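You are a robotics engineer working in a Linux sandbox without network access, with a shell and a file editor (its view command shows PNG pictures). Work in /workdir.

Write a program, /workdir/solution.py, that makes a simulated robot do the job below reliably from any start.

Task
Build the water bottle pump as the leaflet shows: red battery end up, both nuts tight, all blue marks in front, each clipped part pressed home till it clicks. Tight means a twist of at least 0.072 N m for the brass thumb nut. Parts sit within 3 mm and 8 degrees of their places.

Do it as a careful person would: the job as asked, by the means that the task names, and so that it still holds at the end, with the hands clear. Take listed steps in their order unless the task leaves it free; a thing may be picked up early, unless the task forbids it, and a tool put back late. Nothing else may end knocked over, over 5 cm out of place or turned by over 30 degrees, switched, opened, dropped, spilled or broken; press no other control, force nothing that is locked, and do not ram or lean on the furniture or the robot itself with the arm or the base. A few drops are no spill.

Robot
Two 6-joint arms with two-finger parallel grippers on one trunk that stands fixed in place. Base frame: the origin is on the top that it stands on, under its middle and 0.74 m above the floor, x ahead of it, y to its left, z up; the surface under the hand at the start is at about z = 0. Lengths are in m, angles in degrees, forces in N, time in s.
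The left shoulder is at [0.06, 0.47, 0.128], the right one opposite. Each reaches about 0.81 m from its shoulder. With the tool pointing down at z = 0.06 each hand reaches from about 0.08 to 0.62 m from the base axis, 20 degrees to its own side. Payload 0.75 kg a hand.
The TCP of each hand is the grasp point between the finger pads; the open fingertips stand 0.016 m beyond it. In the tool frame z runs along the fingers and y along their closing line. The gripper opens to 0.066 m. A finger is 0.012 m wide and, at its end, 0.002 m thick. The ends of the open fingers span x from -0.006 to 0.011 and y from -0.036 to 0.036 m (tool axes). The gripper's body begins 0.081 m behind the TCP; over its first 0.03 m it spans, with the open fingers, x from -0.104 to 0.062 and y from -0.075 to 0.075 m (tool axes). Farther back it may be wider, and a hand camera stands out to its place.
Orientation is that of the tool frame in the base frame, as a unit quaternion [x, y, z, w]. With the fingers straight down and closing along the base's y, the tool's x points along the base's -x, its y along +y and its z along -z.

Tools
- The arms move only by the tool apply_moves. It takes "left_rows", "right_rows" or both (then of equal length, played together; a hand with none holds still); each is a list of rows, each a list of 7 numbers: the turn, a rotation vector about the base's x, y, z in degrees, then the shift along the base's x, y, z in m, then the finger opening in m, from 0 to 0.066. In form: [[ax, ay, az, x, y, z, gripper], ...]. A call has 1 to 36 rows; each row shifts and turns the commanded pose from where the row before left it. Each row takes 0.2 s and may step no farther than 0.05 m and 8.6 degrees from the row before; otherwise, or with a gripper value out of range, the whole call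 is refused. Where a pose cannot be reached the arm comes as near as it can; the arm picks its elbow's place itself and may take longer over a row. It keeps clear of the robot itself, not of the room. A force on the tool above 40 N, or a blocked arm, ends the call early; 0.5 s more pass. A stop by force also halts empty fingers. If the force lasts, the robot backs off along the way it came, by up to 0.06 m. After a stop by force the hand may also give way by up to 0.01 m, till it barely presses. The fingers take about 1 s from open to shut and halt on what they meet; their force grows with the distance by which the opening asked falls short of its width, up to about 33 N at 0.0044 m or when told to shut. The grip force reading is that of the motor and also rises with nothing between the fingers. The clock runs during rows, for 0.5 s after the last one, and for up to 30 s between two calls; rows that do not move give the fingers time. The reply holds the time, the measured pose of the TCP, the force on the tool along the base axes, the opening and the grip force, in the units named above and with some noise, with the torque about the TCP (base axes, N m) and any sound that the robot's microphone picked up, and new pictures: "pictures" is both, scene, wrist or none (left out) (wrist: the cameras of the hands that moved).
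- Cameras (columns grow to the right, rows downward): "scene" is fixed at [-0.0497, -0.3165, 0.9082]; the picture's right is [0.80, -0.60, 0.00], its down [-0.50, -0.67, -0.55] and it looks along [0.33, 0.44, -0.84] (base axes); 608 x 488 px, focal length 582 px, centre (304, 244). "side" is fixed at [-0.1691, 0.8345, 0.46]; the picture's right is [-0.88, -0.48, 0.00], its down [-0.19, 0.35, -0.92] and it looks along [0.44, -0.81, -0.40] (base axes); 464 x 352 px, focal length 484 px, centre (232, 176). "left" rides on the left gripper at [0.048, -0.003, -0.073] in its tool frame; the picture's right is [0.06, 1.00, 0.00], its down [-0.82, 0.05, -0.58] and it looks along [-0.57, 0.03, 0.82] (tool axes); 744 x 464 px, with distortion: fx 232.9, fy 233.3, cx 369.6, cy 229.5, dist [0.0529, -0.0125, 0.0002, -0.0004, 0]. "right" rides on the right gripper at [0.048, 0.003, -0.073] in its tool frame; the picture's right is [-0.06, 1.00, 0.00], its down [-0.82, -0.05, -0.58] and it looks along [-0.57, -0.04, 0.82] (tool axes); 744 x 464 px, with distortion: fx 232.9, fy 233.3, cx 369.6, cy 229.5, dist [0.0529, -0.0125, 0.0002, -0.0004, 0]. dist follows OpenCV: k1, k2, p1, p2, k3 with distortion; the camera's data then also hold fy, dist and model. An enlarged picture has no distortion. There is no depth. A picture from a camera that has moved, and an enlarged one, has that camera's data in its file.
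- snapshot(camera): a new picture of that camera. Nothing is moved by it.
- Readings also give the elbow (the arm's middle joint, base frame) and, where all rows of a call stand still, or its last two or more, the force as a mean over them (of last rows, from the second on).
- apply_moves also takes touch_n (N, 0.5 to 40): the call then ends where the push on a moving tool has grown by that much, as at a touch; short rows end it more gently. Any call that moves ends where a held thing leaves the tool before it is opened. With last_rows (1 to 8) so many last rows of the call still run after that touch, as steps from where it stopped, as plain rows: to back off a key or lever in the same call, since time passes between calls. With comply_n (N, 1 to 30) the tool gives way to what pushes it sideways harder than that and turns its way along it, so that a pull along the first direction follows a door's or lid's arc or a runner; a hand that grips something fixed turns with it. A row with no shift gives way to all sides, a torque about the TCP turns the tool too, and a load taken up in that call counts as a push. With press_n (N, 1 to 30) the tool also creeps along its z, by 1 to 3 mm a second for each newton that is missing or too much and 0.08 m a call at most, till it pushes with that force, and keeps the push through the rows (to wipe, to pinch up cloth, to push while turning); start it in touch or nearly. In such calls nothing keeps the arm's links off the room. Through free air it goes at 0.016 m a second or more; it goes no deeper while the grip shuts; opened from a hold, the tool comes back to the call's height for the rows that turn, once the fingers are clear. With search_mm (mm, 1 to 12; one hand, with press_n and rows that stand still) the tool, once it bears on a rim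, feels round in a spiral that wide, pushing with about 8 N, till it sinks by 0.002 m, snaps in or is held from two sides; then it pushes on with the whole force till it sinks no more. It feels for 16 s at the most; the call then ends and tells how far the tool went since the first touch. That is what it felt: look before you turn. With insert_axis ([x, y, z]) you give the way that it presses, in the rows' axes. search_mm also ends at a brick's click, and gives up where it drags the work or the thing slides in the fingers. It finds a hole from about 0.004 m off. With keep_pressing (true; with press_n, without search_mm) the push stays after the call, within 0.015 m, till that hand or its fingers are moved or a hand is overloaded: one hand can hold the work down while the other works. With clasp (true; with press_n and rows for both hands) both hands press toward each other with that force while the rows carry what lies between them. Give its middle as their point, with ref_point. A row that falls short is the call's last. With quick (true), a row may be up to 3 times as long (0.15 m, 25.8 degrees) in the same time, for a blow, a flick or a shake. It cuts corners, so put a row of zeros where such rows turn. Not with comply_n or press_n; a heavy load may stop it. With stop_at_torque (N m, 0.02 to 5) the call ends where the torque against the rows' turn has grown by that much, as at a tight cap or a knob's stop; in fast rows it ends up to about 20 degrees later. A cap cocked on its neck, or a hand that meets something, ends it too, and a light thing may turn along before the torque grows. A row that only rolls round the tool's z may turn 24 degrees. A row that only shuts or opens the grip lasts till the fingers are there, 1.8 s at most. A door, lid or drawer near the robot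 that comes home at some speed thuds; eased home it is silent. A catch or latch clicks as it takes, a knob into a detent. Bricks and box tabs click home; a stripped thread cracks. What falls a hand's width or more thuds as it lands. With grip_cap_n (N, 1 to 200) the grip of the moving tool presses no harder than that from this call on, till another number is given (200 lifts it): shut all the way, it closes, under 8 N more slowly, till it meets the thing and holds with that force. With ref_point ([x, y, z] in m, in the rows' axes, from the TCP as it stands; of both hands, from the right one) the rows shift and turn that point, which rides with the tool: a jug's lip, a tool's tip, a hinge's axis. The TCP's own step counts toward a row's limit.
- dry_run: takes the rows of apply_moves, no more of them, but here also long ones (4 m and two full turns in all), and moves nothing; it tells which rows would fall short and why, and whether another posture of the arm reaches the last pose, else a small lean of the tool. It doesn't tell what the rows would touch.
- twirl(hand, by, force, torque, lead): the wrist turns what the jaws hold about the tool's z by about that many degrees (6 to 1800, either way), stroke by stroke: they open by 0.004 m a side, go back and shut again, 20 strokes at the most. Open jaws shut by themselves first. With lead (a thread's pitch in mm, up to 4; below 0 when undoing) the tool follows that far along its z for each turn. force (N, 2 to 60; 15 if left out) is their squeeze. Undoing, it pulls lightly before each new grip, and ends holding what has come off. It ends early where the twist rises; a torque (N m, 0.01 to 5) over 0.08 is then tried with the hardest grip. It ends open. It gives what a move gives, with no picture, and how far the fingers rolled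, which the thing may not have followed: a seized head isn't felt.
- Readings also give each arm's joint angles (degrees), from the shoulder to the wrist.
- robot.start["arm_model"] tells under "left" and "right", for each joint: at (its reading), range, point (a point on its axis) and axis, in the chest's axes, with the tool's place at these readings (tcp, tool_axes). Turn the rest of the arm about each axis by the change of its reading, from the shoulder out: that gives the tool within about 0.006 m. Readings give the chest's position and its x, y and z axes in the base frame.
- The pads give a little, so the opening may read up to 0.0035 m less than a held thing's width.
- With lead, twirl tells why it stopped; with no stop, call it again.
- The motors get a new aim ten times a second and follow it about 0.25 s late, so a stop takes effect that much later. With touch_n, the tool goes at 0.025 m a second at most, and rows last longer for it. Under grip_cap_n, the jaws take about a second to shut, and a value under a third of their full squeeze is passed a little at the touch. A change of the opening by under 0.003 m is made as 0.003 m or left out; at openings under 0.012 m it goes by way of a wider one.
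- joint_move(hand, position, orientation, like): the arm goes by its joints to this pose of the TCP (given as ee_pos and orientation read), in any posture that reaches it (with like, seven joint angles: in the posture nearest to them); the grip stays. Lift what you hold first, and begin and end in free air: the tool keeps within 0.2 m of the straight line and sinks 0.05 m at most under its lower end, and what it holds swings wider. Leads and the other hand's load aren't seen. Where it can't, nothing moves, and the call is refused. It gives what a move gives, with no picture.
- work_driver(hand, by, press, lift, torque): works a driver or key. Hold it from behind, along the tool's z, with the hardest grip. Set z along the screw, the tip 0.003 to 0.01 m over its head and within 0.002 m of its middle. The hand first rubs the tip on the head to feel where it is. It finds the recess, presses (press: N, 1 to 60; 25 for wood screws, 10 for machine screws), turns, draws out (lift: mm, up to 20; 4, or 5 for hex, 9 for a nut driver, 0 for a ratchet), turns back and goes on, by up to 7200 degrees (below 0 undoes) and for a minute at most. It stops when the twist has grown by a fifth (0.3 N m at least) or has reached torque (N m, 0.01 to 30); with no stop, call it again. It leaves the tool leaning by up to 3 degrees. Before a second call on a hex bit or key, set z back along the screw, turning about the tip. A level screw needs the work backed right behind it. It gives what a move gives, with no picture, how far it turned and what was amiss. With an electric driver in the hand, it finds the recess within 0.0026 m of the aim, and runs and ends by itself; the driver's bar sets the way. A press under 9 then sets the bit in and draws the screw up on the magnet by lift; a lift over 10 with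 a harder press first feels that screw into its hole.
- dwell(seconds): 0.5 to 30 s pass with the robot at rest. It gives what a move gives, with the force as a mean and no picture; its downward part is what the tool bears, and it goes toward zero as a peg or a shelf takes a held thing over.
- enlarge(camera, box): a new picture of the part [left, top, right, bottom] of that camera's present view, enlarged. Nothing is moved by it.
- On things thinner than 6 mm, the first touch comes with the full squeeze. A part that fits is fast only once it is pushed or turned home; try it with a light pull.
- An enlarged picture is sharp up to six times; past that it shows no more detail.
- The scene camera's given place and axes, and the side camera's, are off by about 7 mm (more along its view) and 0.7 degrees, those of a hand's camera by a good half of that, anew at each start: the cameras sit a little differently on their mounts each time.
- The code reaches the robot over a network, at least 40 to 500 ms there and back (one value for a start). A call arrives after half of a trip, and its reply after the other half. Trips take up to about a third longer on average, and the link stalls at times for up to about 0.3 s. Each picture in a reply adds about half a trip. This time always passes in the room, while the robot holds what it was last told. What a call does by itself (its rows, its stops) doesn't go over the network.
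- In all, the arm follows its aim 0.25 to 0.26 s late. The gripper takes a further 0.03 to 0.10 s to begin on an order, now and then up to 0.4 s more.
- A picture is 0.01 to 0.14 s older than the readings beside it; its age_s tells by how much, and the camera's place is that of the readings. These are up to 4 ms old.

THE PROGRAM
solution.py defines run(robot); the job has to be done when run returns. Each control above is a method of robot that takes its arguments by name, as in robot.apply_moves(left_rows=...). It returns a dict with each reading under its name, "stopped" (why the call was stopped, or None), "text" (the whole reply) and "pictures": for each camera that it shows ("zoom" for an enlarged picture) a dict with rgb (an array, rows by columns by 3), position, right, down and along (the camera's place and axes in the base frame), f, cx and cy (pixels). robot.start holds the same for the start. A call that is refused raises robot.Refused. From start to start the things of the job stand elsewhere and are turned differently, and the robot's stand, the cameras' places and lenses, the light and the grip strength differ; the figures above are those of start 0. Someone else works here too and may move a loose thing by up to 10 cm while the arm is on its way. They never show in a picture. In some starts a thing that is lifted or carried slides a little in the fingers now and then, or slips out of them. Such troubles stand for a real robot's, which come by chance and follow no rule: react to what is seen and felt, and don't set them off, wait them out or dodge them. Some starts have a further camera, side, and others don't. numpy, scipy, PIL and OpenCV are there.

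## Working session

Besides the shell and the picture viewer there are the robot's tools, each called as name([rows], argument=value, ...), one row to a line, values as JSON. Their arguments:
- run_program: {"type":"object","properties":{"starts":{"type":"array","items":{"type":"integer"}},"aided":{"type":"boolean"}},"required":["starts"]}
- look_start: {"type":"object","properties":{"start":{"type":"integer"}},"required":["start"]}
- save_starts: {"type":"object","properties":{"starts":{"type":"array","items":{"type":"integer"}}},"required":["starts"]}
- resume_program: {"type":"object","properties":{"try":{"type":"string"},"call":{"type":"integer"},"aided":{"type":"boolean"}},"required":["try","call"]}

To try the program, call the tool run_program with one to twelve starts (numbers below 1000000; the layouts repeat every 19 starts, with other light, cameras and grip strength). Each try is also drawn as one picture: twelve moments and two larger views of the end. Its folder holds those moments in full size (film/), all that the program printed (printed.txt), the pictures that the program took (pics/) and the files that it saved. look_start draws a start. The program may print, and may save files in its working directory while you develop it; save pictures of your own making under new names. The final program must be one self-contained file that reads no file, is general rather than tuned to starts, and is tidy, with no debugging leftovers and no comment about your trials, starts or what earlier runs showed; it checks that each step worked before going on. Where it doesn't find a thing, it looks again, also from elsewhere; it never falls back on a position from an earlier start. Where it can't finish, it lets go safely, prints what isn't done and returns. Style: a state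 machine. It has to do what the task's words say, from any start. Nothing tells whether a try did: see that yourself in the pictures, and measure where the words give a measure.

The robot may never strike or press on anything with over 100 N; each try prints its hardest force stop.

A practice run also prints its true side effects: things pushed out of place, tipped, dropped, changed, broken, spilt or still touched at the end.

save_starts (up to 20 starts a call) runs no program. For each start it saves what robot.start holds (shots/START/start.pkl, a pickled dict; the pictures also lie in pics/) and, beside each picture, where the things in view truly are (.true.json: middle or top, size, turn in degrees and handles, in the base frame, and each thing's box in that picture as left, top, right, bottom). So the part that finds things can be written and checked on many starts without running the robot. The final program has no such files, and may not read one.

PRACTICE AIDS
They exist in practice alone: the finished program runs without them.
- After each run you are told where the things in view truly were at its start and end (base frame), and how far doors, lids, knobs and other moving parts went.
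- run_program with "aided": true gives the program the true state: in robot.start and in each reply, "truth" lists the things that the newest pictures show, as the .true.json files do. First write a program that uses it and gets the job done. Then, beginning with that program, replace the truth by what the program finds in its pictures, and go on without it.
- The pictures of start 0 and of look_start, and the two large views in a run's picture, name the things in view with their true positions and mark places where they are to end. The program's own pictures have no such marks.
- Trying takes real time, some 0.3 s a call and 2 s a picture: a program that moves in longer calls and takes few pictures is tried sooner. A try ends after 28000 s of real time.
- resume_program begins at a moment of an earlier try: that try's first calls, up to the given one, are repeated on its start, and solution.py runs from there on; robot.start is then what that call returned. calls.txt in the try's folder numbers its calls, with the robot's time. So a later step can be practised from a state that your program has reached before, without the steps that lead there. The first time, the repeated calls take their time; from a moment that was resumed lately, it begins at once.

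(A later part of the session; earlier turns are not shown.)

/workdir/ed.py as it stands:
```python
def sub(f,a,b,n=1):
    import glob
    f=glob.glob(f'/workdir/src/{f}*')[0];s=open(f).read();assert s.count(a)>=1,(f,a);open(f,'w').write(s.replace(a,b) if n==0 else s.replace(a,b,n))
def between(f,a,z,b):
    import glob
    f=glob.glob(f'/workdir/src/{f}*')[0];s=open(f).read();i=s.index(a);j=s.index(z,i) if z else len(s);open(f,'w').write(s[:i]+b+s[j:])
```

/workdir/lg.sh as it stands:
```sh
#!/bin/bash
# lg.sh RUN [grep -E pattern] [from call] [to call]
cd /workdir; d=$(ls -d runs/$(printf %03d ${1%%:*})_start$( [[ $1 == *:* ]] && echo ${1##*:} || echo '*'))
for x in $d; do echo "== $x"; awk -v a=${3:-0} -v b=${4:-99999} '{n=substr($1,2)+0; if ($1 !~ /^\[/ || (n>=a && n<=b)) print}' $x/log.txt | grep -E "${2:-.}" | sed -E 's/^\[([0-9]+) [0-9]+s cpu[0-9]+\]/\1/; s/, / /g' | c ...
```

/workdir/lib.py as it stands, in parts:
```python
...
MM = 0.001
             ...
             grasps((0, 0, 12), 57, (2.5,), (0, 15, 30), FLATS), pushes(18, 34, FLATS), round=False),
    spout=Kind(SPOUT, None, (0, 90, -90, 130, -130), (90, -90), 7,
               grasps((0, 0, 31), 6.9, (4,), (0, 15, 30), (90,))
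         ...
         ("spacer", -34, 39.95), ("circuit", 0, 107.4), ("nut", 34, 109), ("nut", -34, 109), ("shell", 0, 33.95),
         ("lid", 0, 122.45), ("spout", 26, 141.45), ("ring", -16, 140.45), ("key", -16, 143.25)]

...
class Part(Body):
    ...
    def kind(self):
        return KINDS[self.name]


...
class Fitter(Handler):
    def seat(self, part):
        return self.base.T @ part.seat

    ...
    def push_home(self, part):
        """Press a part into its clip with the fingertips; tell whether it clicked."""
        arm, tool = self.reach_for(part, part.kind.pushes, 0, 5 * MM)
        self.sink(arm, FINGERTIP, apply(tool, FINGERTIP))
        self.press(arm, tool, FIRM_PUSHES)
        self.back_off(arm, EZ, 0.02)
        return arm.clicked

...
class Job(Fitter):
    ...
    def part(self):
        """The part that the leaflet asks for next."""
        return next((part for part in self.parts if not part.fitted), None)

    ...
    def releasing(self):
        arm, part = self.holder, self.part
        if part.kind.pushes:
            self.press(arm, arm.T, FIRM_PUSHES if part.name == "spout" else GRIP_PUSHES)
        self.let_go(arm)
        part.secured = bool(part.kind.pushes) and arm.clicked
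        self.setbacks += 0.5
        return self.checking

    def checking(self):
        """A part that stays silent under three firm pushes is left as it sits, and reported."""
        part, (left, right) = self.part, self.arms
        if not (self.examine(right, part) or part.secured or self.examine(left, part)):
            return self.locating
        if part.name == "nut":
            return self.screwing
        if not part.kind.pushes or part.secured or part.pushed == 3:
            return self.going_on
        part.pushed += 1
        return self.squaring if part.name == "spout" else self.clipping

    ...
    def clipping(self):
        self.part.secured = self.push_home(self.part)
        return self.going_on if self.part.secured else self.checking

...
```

```bash
cd /workdir && python3 - <<'EOF'
from ed import *
sub('k_','''        part.secured = bool(part.kind.pushes) and arm.clicked
''','''        part.secured |= bool(part.kind.pushes) and arm.clicked
''')
sub('k_','''        """A part that stays silent under three firm pushes is left as it sits, and reported."""
''','''        """A part that has not clicked, or still stands proud, is pushed again, three times at the most."""
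''')
sub('k_','''        if not part.kind.pushes or part.secured or part.pushed == 3:
''','''        flush = (part.T - self.seat(part))[2, 3] < 0.4 * MM
        if not part.kind.pushes or part.secured and flush or part.pushed == 3:
''')
sub('k_','self.part.secured = self.push_home(self.part)','self.part.secured |= self.push_home(self.part)')
sub('c_t','("spout", 26, 141.45)','("spout", 26, 140.7)')
sub('c_t','(90, -90), 7,','(90, -90), 7.75,')
EOF
W=150 ./lg.sh 45:101 "." 596 665 | cut -c1-130 | head -60
```

```text
== runs/045_start101
596   approach 15.0 [0.18 -0.89 -0.27] [-0.03 0.15 -0.14] [1.0 0.9 1.4]
597   approach 9.0 [0.67 0.32 1.07] [0.21 0.06 -0.26] [1.4 1.4 2.4]
598   approach 4.0 [0.74 0.56 1.16] [0.22 0.07 -0.36] [0.8 0.7 2.4]
599   approach 0.0 [0.61 0.19 1.05] [0.22 0.07 -0.35] [0.3 1.0 2.0]
600   approach -0.4 [0.39 -0.04 0.52] [0.1 0.17 -0.35] [0.3 1.3 1.3]
601 gripped 12.9 14.5 33.2
603 hold nut [1.0 0.97 0.88] 0.681 73 [0.06 0.34 -0.0 0.27 0.03 -0.58] 12.9
603 STATE carrying nut 
603 plan nut 0.317 held r(35,0 t0@-43 x@119 p0 c0 o3.0)
605   approach 20.5 [1.34 -0.51 -1.23] [0.12 0.01 0.16] [5.9 8.2 2.2]
610 gauge nut [1.0 0.97 0.81] 0.591 123 [-0.4 -0.02 0.0 0.01 0.2 -0.38] 12.9
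610 pump 0.66 573 [0.06 -0.14 -0.69 0.47 0.58 -0.03] [0.0 0.0 -0.72 -0.41 -0.69 -0.04]
611   approach 17.5 [-1.33 -0.96 5.47] [0.03 -0.15 -0.09] [-5.0 -8.3 -2.8]
612   approach 14.5 [-0.22 0.81 8.99] [0.63 -0.49 -0.03] [2.0 3.3 1.7]
612 TROUBLE the right hand has met something
612 STATE recovering nut 
613    > dwell {'seconds': 0.5} None []
614    > dwell {'seconds': 1.2} None []
615 hold nut [1.0 0.95 0.83] 0.611 71 [0.07 0.28 0.01 0.22 -0.13 -0.09] 12.5
615 STATE carrying nut 
615 plan nut 0.486 held r(35,0 t1@86 x@-61 p1 c0 o3.0)
618   approach 20.5 [-0.12 0.42 3.7] [0.34 0.0 -0.05] [4.4 6.8 1.9]
624 gauge nut [1.0 0.95 0.83] 0.561 94 [0.07 -0.11 0.0 -0.49 0.02 -0.03] 12.5
624 pump 0.629 530 [0.03 -0.11 -0.02 -0.39 0.47 0.11] [0.0 0.0 -1.42 0.06 -0.11 -0.03]
625   approach 17.5 [0.99 -0.29 4.8] [0.26 -0.15 -0.18] [-0.8 -2.2 0.6]
626   approach 14.5 [1.14 -0.45 2.35] [-0.05 0.01 -0.17] [2.6 5.4 2.7]
627   approach 11.5 [0.93 -0.76 3.63] [-0.15 0.07 -0.16] [3.7 5.2 1.6]
628   approach 17.5 [0.4 -0.9 -0.19] [-0.24 0.13 -0.17] [-6.1 -8.4 -3.2]
629   approach 14.5 [0.82 -0.25 -0.26] [-0.15 0.07 -0.16] [3.9 6.0 1.9]
630   approach 11.5 [0.26 -1.35 -6.05] [-0.65 0.34 -0.13] [5.8 10.1 1.8]
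631   approach 17.5 [-0.59 -1.62 -8.39] [-0.85 0.46 -0.05] [-1.4 -1.9 -2.3]
632   approach 14.5 [-1.27 -0.03 -3.53] [-0.54 0.3 -0.05] [2.1 2.9 1.9]
633   approach 11.5 [-1.6 -0.59 -0.47] [-0.74 0.41 -0.05] [0.7 0.5 -1.5]
634   approach 17.5 [-0.33 0.92 -1.08] [-0.24 0.13 -0.02] [-5.9 -8.7 -2.9]
635   approach 14.5 [-0.24 0.76 -0.81] [-0.49 0.14 -0.01] [1.5 2.2 1.0]
636   approach 11.5 [-0.26 0.68 1.49] [-0.44 0.24 -0.01] [-0.1 -0.1 -1.4]
637   sink 4.0 [-0.46 0.47 13.88] [-0.6 -0.8 -1.6] 
638   sink 6.5 [-0.24 1.11 12.01] [4.3 6.9 2.9] 
639   sink 4.0 [0.06 1.07 10.99] [2.3 5.5 1.4] 
640   sink 6.5 [0.08 0.79 8.3] [6.4 9.1 4.2] 
641   sink 4.045 [0.15 0.9 8.29] [3.3 7.1 3.6] 
642   sink 6.5 [0.4 1.12 8.42] [2.5 4.0 3.1] 
642 sunk nut 0 8.416
643   approach 17.416 [-0.01 1.0 -0.69] [-0.29 0.03 -0.02] [-5.7 -8.8 -3.0]
644   approach 14.416 [-0.21 0.17 2.29] [-0.4 0.08 -0.02] [-1.1 -2.3 -1.7]
645   approach 11.416 [0.1 0.91 2.51] [-0.3 0.03 -0.01] [3.9 6.1 2.6]
646   approach 17.416 [-0.37 -0.16 -3.45] [-0.54 0.3 -0.07] [-1.2 -0.7 -1.9]
647   approach 14.416 [-0.37 -0.26 -0.45] [-0.54 0.3 -0.07] [0.7 1.3 0.6]
648   approach 11.416 [-0.01 0.58 2.59] [-0.4 0.08 -0.01] [2.5 4.0 2.0]
649   sink 4.0 [0.21 0.81 14.03] [1.3 2.2 0.4] 
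650   sink 6.5 [0.06 0.35 9.38] [4.7 6.9 2.2] 
651   sink 6.978 [0.32 0.22 7.72] [6.3 8.3 5.9] 
652   sink 4.0 [0.57 0.04 7.44] [5.5 8.3 6.4] 
653   sink 6.5 [0.71 0.3 7.18] [1.2 3.3 2.2] 
653 sunk nut 1 7.179
659 gauge nut [1.0 0.96 0.83] 0.61 95 [0.02 0.11 0.01 0.11 0.06 0.22] 12.5
659 pump 0.613 574 [-0.0 0.02 0.09 0.53 0.1 0.03] [0.0 0.0 -1.43 -0.33 0.36 0.11]
660   approach 16.179 [-0.54 0.57 1.82] [-0.34 -0.2 -0.12] [-1.7 -2.5 -1.8]
661   approach 13.179 [-0.24 0.67 4.72] [-0.34 -0.19 -0.28] [-0.7 -1.0 0.7]
```

```bash
cd /workdir; ls; cat mk.sh go.sh sm.sh; wc -l src/*; diff -r src src_ctx12b
```

```text
__pycache__
aimlog.py
bundle.py
det.py
dev.py
devhead.py
ed.py
exp
final.py
final_solution.py
go.sh
lg.sh
lib.py
mk.sh
mont.py
pics
runs
sh2.py
shots
show.py
sm.py
sm.sh
solution.py
src
src_ctx10a
src_ctx11a
src_ctx11b
src_ctx12a
src_ctx12b
src_ctx4
src_ctx5
src_ctx7a
src_ctx7b
src_ctx8a
src_ctx9a
start0
t1.py
t10.py
t11.py
t12.py
t13.py
t14.py
t15.py
t16.py
t17.py
t18.py
t19.py
t2.py
t20.py
t3.py
t30.py
t31.py
t32.py
t33.py
t34.py
t35.py
t4.py
t5.py
t6.py
t7.py
t8.py
t9.py
top.py
tru.py
v
#!/bin/bash
# mk.sh exp/x.py : library + dev helpers + experiment
cd /workdir; cat src/*.py devhead.py "$@" > solution.py; python3 -m py_compile solution.py; cat src/*.py > lib.py
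#!/bin/bash
# go.sh RUN CALL 'python statement' [exp files]
cd /workdir; d=$(python3 -c "from dev import rundir;print(rundir('$1'))")
cat > exp/go.py <<EOF
@guarded
def run(robot):
    c=restore(${CLS:-Job},Rec(robot),'$d/ck_$2.pkl')
    $3
EOF
shift 3; ./mk.sh "$@" exp/go.py; echo $d; date
#!/bin/bash
cd /workdir; for d in runs/$(printf %03d $1)_start*; do echo "$d snaps $(grep -c 'heard: .*snap' $d/log.txt) thuds $(grep -c 'thud' $d/log.txt) crack $(grep -c crack $d/log.txt) printed: $(cat $d/printed.txt | head -2)"; grep -E "TROUBLE|Error" $d/log.txt | sed -E 's/^\[([0-9]+) [0-9]+s cpu[0-9]+\]/   \1/' | cut -c1-140; done
   157 src/a_geom.py
   220 src/b_shapes.py
    49 src/c_parts.py
   127 src/c_tkinds.py
   292 src/d_vision.py
   298 src/e_arm.py
   201 src/f_cell.py
   291 src/g_find.py
   256 src/h_plan.py
   147 src/i_handle.py
   184 src/j_fit.py
   175 src/k_job.py
  2397 total
diff -r src/c_tkinds.py src_ctx12b/c_tkinds.py
97c97
<     spout=Kind(SPOUT, None, (0, 90, -90, 130, -130), (90, -90), 7.75,
---
>     spout=Kind(SPOUT, None, (0, 90, -90, 130, -130), (90, -90), 7,
111c111
<          ("lid", 0, 122.45), ("spout", 26, 140.7), ("ring", -16, 140.45), ("key", -16, 143.25)]
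---
>          ("lid", 0, 122.45), ("spout", 26, 141.45), ("ring", -16, 140.45), ("key", -16, 143.25)]
diff -r src/k_job.py src_ctx12b/k_job.py
79c79
<         part.secured |= bool(part.kind.pushes) and arm.clicked
---
>         part.secured = bool(part.kind.pushes) and arm.clicked
84c84
<         """A part that has not clicked, or still stands proud, is pushed again, three times at the most."""
---
>         """A part that stays silent under three firm pushes is left as it sits, and reported."""
90,91c90
<         flush = (part.T - self.seat(part))[2, 3] < 0.4 * MM
<         if not part.kind.pushes or part.secured and flush or part.pushed == 3:
---
>         if not part.kind.pushes or part.secured or part.pushed == 3:
103c102
<         self.part.secured |= self.push_home(self.part)
---
>         self.part.secured = self.push_home(self.part)
```

```bash
cd /workdir; cat src/k_job.py
```

```text
# ---------------------------------------------------------------------------
# The job as a state machine: each state does its work and returns the next state
# ---------------------------------------------------------------------------

# What the numerics raise where a picture shows nothing that can be fitted.
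FAILED_FITS = (ValueError, IndexError, np.linalg.LinAlgError, cv2.error)


class Job(Fitter):
    PATIENCE = 16

    def __init__(self, robot):
        super().__init__(robot)
        self.setbacks, self.trouble, self.last_seen = 0, None, None

    @property
    def part(self):
        """The part that the leaflet asks for next."""
        return next((part for part in self.parts if not part.fitted), None)

    @property
    def holder(self):
        return next((arm for arm in self.arms if arm.part), None)

    def planner(self):
        return Planner(self, self.part, self.seat(self.part))

    def getting_ready(self):
        picture = self.robot.snapshot(camera="scene")["pictures"]["scene"]
        T = board_guesses(View(picture, camera_pose(picture)))[0].T
        self.lay_out(pose(rot(EZ * rotvec(T)[2]), [*T[:2, 3], BOARD_TOP]))
        for arm in self.arms[::-1]:
            self.park(self.other(arm))
            self.calibrate(arm)
        return self.surveying

    def surveying(self):
        self.survey()
        self.last_seen = self.frame[:3, 3]
        return self.locating

    def locating(self):
        if self.part.T is None:
            self.search(self.part, self.last_seen)
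        self.inspect(self.part)
        return self.taking

    def taking(self):
        if shove := self.planner().shove():
            self.shove(self.part, *shove)
            self.setbacks += 0.5
            return self.locating
        if not (touches := self.planner().plan()):
            self.fence(CLOSE_CLUTTER)
            raise Trouble(f"there is no way to bring the {self.part.name} to its seat")
        self.take(self.part, touches[0])
        return self.carrying

    def carrying(self):
        planner = self.planner()
        touch, *later = planner.plan()[1:] or [planner.laying(self.holder)]
        if touch.at_seat:
            self.insert(touch)
            return self.releasing
        self.setbacks += 0.5
        if touch.in_air:
            self.hand_over(touch, later[0])
            return self.carrying
        self.put_down(touch)
        return self.locating

    def releasing(self):
        arm, part = self.holder, self.part
        if part.kind.pushes:
            self.press(arm, arm.T, FIRM_PUSHES if part.name == "spout" else GRIP_PUSHES)
        self.let_go(arm)
        part.secured |= bool(part.kind.pushes) and arm.clicked
        self.setbacks += 0.5
        return self.checking

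    def checking(self):
        """A part that has not clicked, or still stands proud, is pushed again, three times at the most."""
        part, (left, right) = self.part, self.arms
        if not (self.examine(right, part) or part.secured or self.examine(left, part)):
            return self.locating
        if part.name == "nut":
            return self.screwing
        flush = (part.T - self.seat(part))[2, 3] < 0.4 * MM
        if not part.kind.pushes or part.secured and flush or part.pushed == 3:
            return self.going_on
        part.pushed += 1
        return self.squaring if part.name == "spout" else self.clipping

    def screwing(self):
        self.part.secured = self.screw_down(self.part)
        if not self.part.secured:
            raise Trouble("the nut does not get tight")
        return self.going_on

    def clipping(self):
        self.part.secured |= self.push_home(self.part)
        return self.going_on if self.part.secured else self.checking

    def squaring(self):
        self.square_up(self.part)
        return self.releasing

    def going_on(self):
        part = self.part
        part.T, part.fitted = self.seat(part), True
        self.setbacks, self.doubted, self.last_seen = 0, [], self.frame[:3, 3]
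        for arm in self.arms:
            arm.snags = []
        self.fence(CLUTTER)
        return self.locating if self.part else self.finishing

    def finishing(self):
        for arm in self.arms:
            self.park(arm)

    def recovering(self):
        """Get the hands clear, see whether they still hold what they should, and go on from there."""
        if self.last_seen is None:
            return self.getting_ready
        for arm in sorted(self.arms, key=lambda arm: bool(arm.part)):
            arm.snags += [arm.calibration.tool(arm.goal)] * (3 if arm.astray else 1)
            arm.wait(1.2 if arm.part else 0.5)
            if arm.part and arm.width < 0.5 * MM:
                self.last_seen, arm.part.T, arm.part = arm.load.middle, None, None
            was_letting_go = arm.part and arm.opening > 0
            caught_something = not arm.part and arm.opening == 0 and arm.width > 0.5 * MM
            if was_letting_go or caught_something:
                self.let_go(arm)
            if self.obstacles(arm=arm).arm_gap(arm, arm.q) < 8 * MM:
                arm.trim *= 0
                arm.relax()
                self.back_off(arm, EZ if arm.part else -arm.T[:3, 2], 0.02)
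        if self.holder:
            self.measure_hold(self.holder)
            return self.carrying
        if not self.part:
            return self.finishing
        place = self.last_seen if self.part.T is None else self.part.middle
        over_seat = norm((place - self.seat(self.part)[:3, 3])[:2]) < 0.045 and place[2] > 0.05
        return self.checking if over_seat else self.locating

    def giving_up(self):
        """Lay down what is held and take the hands away."""
        while arm := self.holder:
            self.put_down(self.planner().laying(arm))
        return self.finishing

    def work(self, state):
        while state and self.setbacks < self.PATIENCE + 4:
            try:
                trace("STATE", state.__name__, self.part and self.part.name, checkpoint(self, state.__name__))
                state = state()
                if self.setbacks >= self.PATIENCE and state not in (None, self.going_on, self.finishing):
                    state = self.giving_up
            except (Trouble, self.robot.Refused, *FAILED_FITS) as trouble:
                trace("TROUBLE", trouble if isinstance(trouble, Trouble) else __import__("traceback").format_exc())
                self.setbacks, self.trouble, state = self.setbacks + 1, trouble, self.recovering
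        for part in self.parts:
            if part.fitted and part.kind.pushes and not part.secured:
                print(f"The {part.name} was not heard to click.")
        if self.part:
            print(f"Not finished ({self.trouble}). Not fitted:",
                  ", ".join(part.name for part in self.parts if not part.fitted))


def run(robot):
    job = Job(robot)
    job.work(job.getting_ready)
```

```bash
cd /workdir; cat src/j_fit.py src/i_handle.py
```

```text
# ---------------------------------------------------------------------------
# Fitting: putting a part into its seat, clipping it in or screwing it down
# ---------------------------------------------------------------------------

PROBES = [np.zeros(3)] * 2 + [rot(EZ * 2.4 * k) @ EX * (1 + 0.1 * k) * MM for k in range(7)]
THREAD, PITCH, TIGHT = 4.2 * MM, 0.7 * MM, 0.072
STROKE, WEIGHING = 336 * DEG, 4.5 * MM
FREE_STROKES = int(THREAD / PITCH * 2 * np.pi / STROKE)
SPOUT_YAWS = [way * 5 * k ** 1.3 for k in range(9) for way in (1, -1)][1:]
GRIP_PUSHES, FIRM_PUSHES = (6, 11, 16), (8, 14, 20, 25, 30, 34)


class Fitter(Handler):
    def seat(self, part):
        return self.base.T @ part.seat

    def pump_views(self, arm, body, steep=False):
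        """Views of the pump together with a body on or over it."""
        low, high = apply(self.base.T, BASE.low[2] * EZ), apply(body.T, [*body.shape.middle[:2], body.shape.high[2]])
        return self.close_ups(arm, body, (low + high) / 2, np.hypot(norm(high - low) / 2, 0.05), steep)

    def measure_pump(self, views, part, screens):
        """Find where the base, with what is clipped to it, has got to in its nest; tell whether it is there."""
        fitted = [other for other in self.parts if other.fitted]
        firm = [self.base, *(other for other in fitted if other.kind.pushes and other.name != "spout")]
        level = self.base.T @ shift(z=part.seat[2, 3] + (self.frame - self.base.T)[2, 3])
        fit = fit_bodies(views, firm, level, spread_of([0.1, 0.1, 1], [1, 1, 0.15]), 3 * MM,
                         [body for body in screens if body not in firm])
        trace("pump", fit.score, fit.count, twist_between(level, fit.T) / UNITS, twist_between(self.frame, self.base.T) / UNITS)
        if fit.score < 0.25:
            return False
        self.base.T = pose(rot(EZ * rotvec(fit.T)[2]), fit.T[:3, 3]) @ shift(z=-part.seat[2, 3])
        for other in fitted:
            other.T = self.seat(other)
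        keep(views, "pump", part.name, self.base.T)
        return True

    def gauge(self, arm):
        """Measure the pump and the part that an arm holds over it, with the help of the other hand's camera."""
        views = self.pump_views(self.other(arm), arm.load)
        self.measure_hold(arm, views)
        return self.measure_pump(views, arm.part, [arm.load, *self.screens(self.other(arm), [])])

    def line_up(self, arm, seat, height):
        """Bring the held part exactly over a pose, a little above the height where it would first touch."""
        goal, point = seat @ inv(arm.hold), arm.hold[:3, 3]
        if arm.joints(np.array([goal, shift(z=(height + 9) * MM) @ goal]))[1].min() < 0:
            raise Trouble(f"the {arm.part.name} is held so that its seat is out of reach")
        for _ in range(4):
            arm.approach(goal, -EZ, height + np.array([9, 6, 3]), point)
            if norm((arm.load.T - seat)[:2, 3]) < 0.8 * MM:
                break

    def insert(self, touch):
        """Put the held part into its seat; where it catches, lift it and try again a little aside."""
        arm, part = touch.arm, touch.arm.part
        entry, spin = part.kind.entry, inv(self.seat(part)) @ touch.T
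        bottom = 3 * MM + THREAD * (part.name == "nut") * 0.85
        self.close_in(arm, touch.tool, -EZ, (entry + 18) * MM, (entry + 12) * MM)
        if not self.gauge(arm):
            raise Trouble("the pump is not where it should be")
        height, pump_hangs_on = entry * MM, False
        for attempt, probe in enumerate(PROBES):
            if attempt in (2, 6) and height < (entry - 4) * MM:
                self.measure_hold(arm)
            elif attempt in (2, 6):
                arm.slide(0.012 * EZ, free=False)
                pump_hangs_on = not self.gauge(arm)
            seat = shift(*probe) @ self.seat(part) @ spin
            self.line_up(arm, seat, min(height / MM, entry))
            arm.heard = ""
            height = self.sink(arm, arm.hold[:3, 3], seat[:3, 3])
            trace("sunk", part.name, attempt, height / MM)
            fingers_land = (height < (entry - 1.5) * MM
                            and (attempt > 1 or self.obstacles([part]).hand_gap(arm.T, arm.width) < 0.3 * MM))
            if height < bottom + 1.5 * MM * fingers_land or arm.clicked or pump_hangs_on:
                return
        self.back_off(arm, EZ, (entry + 15) * MM - height)
        raise Trouble(f"the {part.name} does not go into its seat")

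    def press(self, arm, T, forces):
        """Push harder and harder till a clip is heard."""
        for force in forces:
            if not arm.clicked:
                arm.bear_down(T, force)
                trace("  press", force, (apply(arm.T, FINGERTIP) - apply(T, FINGERTIP)) / MM, arm.force, arm.heard)
        arm.relax()

    def reach_for(self, part, choices, margin, height):
        """Bring the better placed hand to a height over a seated part, as in one of some grasps; tell arm and pose."""
        spins = SPINS if part.kind.round else SPINS[:1]
        tools = np.array([self.seat(part) @ spin @ grasp.T for spin in spins for grasp in choices])
        obstacles, opening = self.obstacles([part]), choices[0].width + 2 * margin
        crowding = [np.exp(-obstacles.hand_gap(T, opening, 3 * MM) / MM) for T in tools]
        costs = {arm: posture_costs(arm, tools) + 5 * tilts(tools) ** 2 + crowding for arm in self.arms}
        arm = min(self.arms, key=lambda arm: costs[arm].min())
        tool, arm.opening, arm.heard = tools[costs[arm].argmin()], opening, ""
        self.close_in(arm, tool, -EZ, 0.028, 0.02)
        arm.approach(tool, -EZ, np.linspace(14, height / MM, 3))
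        return arm, tool

    def push_home(self, part):
        """Press a part into its clip with the fingertips; tell whether it clicked."""
        arm, tool = self.reach_for(part, part.kind.pushes, 0, 5 * MM)
        self.sink(arm, FINGERTIP, apply(tool, FINGERTIP))
        self.press(arm, tool, FIRM_PUSHES)
        self.back_off(arm, EZ, 0.02)
        return arm.clicked

    def square_up(self, part):
        """Take hold of the spout, which swivels in its seat till it is clipped in, and turn its arm the right way."""
        askew = twist_between(self.seat(part), part.T)[2]
        choices = [replace(grasp, T=turn(EZ, askew / DEG) @ grasp.T) for grasp in part.kind.pushes]
        arm, _ = self.reach_for(part, choices, 7 * MM, 0)
        arm.grip(0)
        arm.roll_to(arm.aim[5] + askew, rows=4)
        arm.part, arm.grasp, arm.hold = part, choices[0], inv(arm.T) @ self.seat(part)

    def wind_back(self, arm, place):
        """Roll the open fingers back round a nut, and once more if they are not centred on its place by then."""
        for attempt in range(6):
            if attempt:
                arm.queue([np.r_[arm.aim[:5], 0]])
            arm.roll_to(-STROKE / 2)
            miss = place - apply(arm.T, FINGERTIP * EZ)
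            trace("  centre", -miss / MM, tilts(arm.T) * 45, arm.force)
            if norm(miss[:2]) > 8 * MM:
                break
            arm.nudge(miss * [0.6, 0.6, 0.45])
            if norm(miss * [1, 1, 0.6]) < (1.7 + 0.15 * attempt) * MM:
                return
        raise Trouble("the fingers do not get round the nut")

    def screw_down(self, part):
        """Run a nut down its thread in whole strokes of the wrist, and then tighten it; tell whether it is tight."""
        arm, tool = self.reach_for(part, part.kind.grasps[:1], 4.5 * MM, 5 * MM)
        opening, place = arm.opening, apply(tool, FINGERTIP * EZ) + 2.5 * MM * EZ
        drags, tight, gripped = [], False, True
        while gripped and not tight and len(drags) < 3 * FREE_STROKES:
            self.wind_back(arm, place)
            drags.append(-arm.torque[2])
            arm.grip(0)
            arm.nudge(-WEIGHING * EZ)
            part.strokes += 1
            if part.strokes <= FREE_STROKES:
                arm.roll_to(STROKE / 2, stop_at_torque=4 * TIGHT)
            else:
                tight = self.tighten(arm, np.median(drags))
            gripped = arm.width > 9 * MM
            trace("  stroke", arm.q[5] / DEG, (apply(arm.T, FINGERTIP * EZ) - place) / MM, arm.force, arm.torque, arm.width / MM, arm.heard)
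            arm.nudge(WEIGHING * EZ)
            arm.grip(opening)
        self.back_off(arm, EZ, 0.025)
        return tight and gripped

    def tighten(self, arm, drag):
        """Roll on step by step till the noisy twist, less the wrist's own drag, is surely over what is asked."""
        excess = 0
        while excess < 2 * TIGHT and arm.aim[5] < STROKE / 2:
            arm.roll_to(min(arm.aim[5] + 14 * DEG, STROKE / 2))
            excess = max(0, excess + arm.torque[2] - drag - 1.3 * TIGHT)
            trace("  tighten", arm.q[5] / DEG, arm.torque[2], drag, arm.width / MM)
        return excess >= 2 * TIGHT

    def examine(self, arm, part):
        """Look how a part sits in the pump; tell whether it is in its seat, but for what fastening it will make up."""
        body = Body(part.shape, self.seat(part))
        views, screens = self.pump_views(arm, body, steep=part.name == "spout"), self.screens(arm, [part])
        if not self.measure_pump(views, part, [body, *screens]):
            raise Trouble("the pump is not where it should be")
        start = shift(z=THREAD * (part.name == "nut")) @ self.seat(part)
        fits = {yaw: fit_part(views, part.shape, start @ turn(EZ, yaw), spread_of(3, [1.5, 1.5, 3]),
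                              5 * MM, screens, guesses=4)
                for yaw in (SPOUT_YAWS if part.name == "spout" else (0,))}
        fit = fits[max(fits, key=lambda yaw: fits[yaw].score * fits[yaw].count ** 0.7 * (300 - abs(yaw)))]
        offset = twist_between(self.seat(part), fit.T)
        trace("RESULT", part.name, fit.score, offset / UNITS)
        keep(views, "result", part.name, fit.T)
        if fit.score < 0.27:
            return False
        part.T = fit.T
        return norm(offset[3:5]) < 3 * MM and offset[5] < (8 if part.name == "nut" or part.kind.pushes else 2.5) * MM


# ---------------------------------------------------------------------------
# Handling: taking parts up and putting them down
# ---------------------------------------------------------------------------

# By their odds: how far a part may have turned (degrees) and moved (mm) in the fingers, and how far (mm) it is sought.
SLIDES = {1.2: (3, 0.6, 3), 1.15: (0.3, 1.5, 4), 1: (8, 3, 8)}


class Handler(Scout):
    def clear_distance(self, arm, tool, way, least):
        """How far the tool has to go from a pose along a way to be well clear of things, as far as the arm reaches."""
        obstacles, distances = self.obstacles([arm.part], arm), np.r_[least / 2, least + np.arange(0, 0.1, 0.008)]
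        joints, room = arm.joints(np.array([shift(*distance * way) @ tool for distance in distances]))
        distances = distances[np.minimum.accumulate(room) > 0]
        gaps = [obstacles.arm_gap(arm, q) for q in joints[:len(distances)]]
        while len(gaps) > 2 and gaps[-1] < min(max(gaps[1:]), 0.018) - 2 * MM:
            gaps, distances = gaps[:-1], distances[:-1]
        gaps = np.minimum.accumulate((gaps - 0.08 * distances)[::-1])[::-1] + 0.08 * distances
        return max(zip(np.minimum(gaps, 8 * MM) - 0.03 * distances - (distances < least), distances), default=(0, 0))[1]

    def close_in(self, arm, tool, way, least, stop):
        """Travel to where the hand is clear before a pose, and go on along the way till `stop` is left."""
        self.park(self.other(arm))
        distance = self.clear_distance(arm, tool, -way, least)
        self.travel(arm, [arm.joints(shift(*-distance * way) @ tool)[0]])
        stops = np.linspace(max(distance - 0.008, stop), stop, 1 + max(0, int((distance - stop + 0.006) / 0.018)))
        arm.approach(tool, way, stops / MM)

    def back_off(self, arm, way, least):
        arm.slide(self.clear_distance(arm, arm.T, way, least) * way, free=False)

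    def take(self, part, touch):
        """Grip a part, after a last look whether it is still there, and lift it or have the other hand let go."""
        arm, giver, grasp, part.T = touch.arm, self.other(touch.arm), touch.grasp, touch.T
        arm.opening, way = touch.opening, touch.tool[:3, 2]
        self.close_in(arm, touch.tool, way, STANDOFF, 0.024)
        view = arm.view(ball(part.middle, part.shape.radius + 6 * MM))
        fit = fit_part([view], part.shape, part.T, spread_of(0.3, 0.4), 2 * MM, self.screens(arm, [part]))
        trace("last look", part.name, fit.score, fit.count, twist_between(part.T, fit.T) / UNITS)
        keep([view], "last", part.name, fit.T)
        if fit.score > 0.3:
            part.T = fit.T
        elif fit.count > 25:
            raise Trouble(f"the {part.name} has been moved")
        goal = part.T @ grasp.T
        arm.approach(goal, way, [15, 9, 4, 0])
        for _ in range(3):
            if (apply(goal, FINGERTIP) - apply(arm.T, FINGERTIP)) @ way > 0.8 * MM:
                arm.approach(goal, way, [-0.4])
        arm.relax()
        arm.grip(0)
        trace("gripped", arm.width / MM, grasp.width / MM, arm.reply[arm.name + "_grip_force"])
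        if arm.width < 0.5 * MM or abs(arm.width - grasp.width + MM) > 3.2 * MM:
            arm.grip(touch.opening)
            self.back_off(arm, -way, 0.02)
            raise Trouble(f"the fingers missed the {part.name}")
        # The closing fingers centre the part and square it up; the rest of the hand's offset stays.
        offset = twist_between(shift(*FINGERTIP), inv(arm.T) @ goal @ shift(*FINGERTIP)) * [0, 1, 0, 1, 0, 1]
        arm.part, arm.grasp = part, grasp
        arm.hold = nudged(shift(*FINGERTIP), offset) @ shift(*-FINGERTIP) @ inv(grasp.T)
        if giver.part:
            self.let_go(giver)
        else:
            self.back_off(arm, EZ, 0.02)
        self.measure_hold(arm)

    def measure_hold(self, arm, views=()):
        """Find how the part sits in the fingers, where it may have slid.

        Views of the other hand have the last word, except on a nut, which the fingers mostly hide from them."""
        part = arm.part
        if arm.width < 0.5 * MM:
            raise Trouble(f"the {part.name} has slipped out of the fingers")
        own = arm.view(ball(arm.load.middle, part.shape.radius + 7 * MM))
        askew, lever = 5 if arm.grasp.is_pinch else 1, arm.load.middle - apply(arm.T, FINGERTIP - 4 * MM * EZ)
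        fits = [fit_part([own], part.shape, arm.load.T,
                         spread_of([askew, turned, askew / 2], [moved, 0.3, moved], arm.T[:3, :3], lever),
                         reach * MM, [], guesses=4 * reach) for turned, moved, reach in SLIDES.values()]
        merits, seconds = np.array([odds * merit(fit) for odds, fit in zip(SLIDES, fits)]), fits
        if views:
            screens = self.screens(self.other(arm), [])
            seconds = [max((fit_part(views[::way], part.shape, fit.T, spread_of(1.5, 1.2), 5 * MM, screens, guesses=6)
                            for way in (1, -1)), key=merit) for fit in fits]
            merits *= [merit(fit) for fit in seconds]
        first, second = fits[merits.argmax()], seconds[merits.argmax()]
        T = nudged(first.T, twist_between(first.T, second.T) * (0.4 if part.name == "nut" else 1))
        trace("gauge" if views else "hold", part.name, merits / merits[0], second.score, second.count, twist_between(arm.hold, inv(arm.T) @ T) / UNITS, arm.width / MM)
        keep([*views, own], "gauge" if views else "hold", part.name, T)
        arm.hold = inv(arm.T) @ T

    def let_go(self, arm):
        """Open the fingers so that they have as much room inside as outside, and draw the hand back."""
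        obstacles, way = self.obstacles([arm.part], arm), [arm.T @ shift(z=-back * MM) for back in (4, 12, 24)]

        def merit_of(opening):
            gap = min(obstacles.hand_gap(T, opening, 0.01) for T in way)
            return min(gap, (opening - arm.width) / 2) + 0.1 * opening

        arm.relax()
        arm.grip(max(np.clip(arm.width + np.array([6, 9, 13, 20]) * MM, 0.013, WIDE_OPEN), key=merit_of))
        if arm.part:
            arm.part.T, arm.part = arm.load.T, None
        self.back_off(arm, -arm.T[:3, 2], 0.02)

    def sink(self, arm, point, place):
        """Lower a point of the tool toward a place till it bears on something; tell how far above the place that is."""
        step, free = 4 * MM, None
        while True:
            miss = place - apply(arm.T, point)
            arm.slide(-step * EZ, 0.03, np.r_[0, 0, 0, miss[:2], 0], point, free=False)
            height = apply(arm.T, point)[2] - place[2]
            advance = -miss[2] - height
            free = arm.force[2] if free is None else free
            trace("  sink", step / MM, (apply(arm.T, point) - place) / MM, arm.force, arm.heard)
            if height < -2.5 * MM or arm.force[2] > free + 8 or advance < 1.2 * MM and step > 6 * MM:
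                return height
            step = 6.5 * MM if advance < 1.2 * MM else np.clip(min(1.5 * advance, height), 4 * MM, 9 * MM)

    def put_down(self, touch):
        arm = touch.arm
        self.close_in(arm, touch.tool, -EZ, 0.02, 0.012)
        self.measure_hold(arm)
        goal = touch.T @ inv(arm.hold)
        arm.approach(goal, -EZ, [8, 5, 2])
        self.sink(arm, FINGERTIP, apply(goal, FINGERTIP))
        self.let_go(arm)

    def shove(self, part, touch, move, T):
        """Push a part over the board with the fingertips, which are shut if it could get between them."""
        arm, start = touch.arm, part.T
        arm.opening = touch.opening if part.shape.radius > 0.015 else 0.0
        self.close_in(arm, touch.tool, touch.tool[:3, 2], STANDOFF, 0)
        part.T = T
        arm.approach(shift(*move) @ start @ touch.grasp.T, unit(move),
                     np.linspace(norm(move) / MM, 0, 2 + int(norm(move) / 0.02)))
        self.back_off(arm, -arm.T[:3, 2], 0.02)

    def hand_over(self, given, taken):
        giver, part = given.arm, given.arm.part
        self.park(taken.arm)
        self.travel(giver, [giver.joints(given.tool)[0]])
        views = self.close_ups(taken.arm, giver.load, giver.load.middle, part.shape.radius + 0.012, steep=False)
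        self.measure_hold(giver, views)
        taken.T = giver.load.T
        self.take(part, taken)
```

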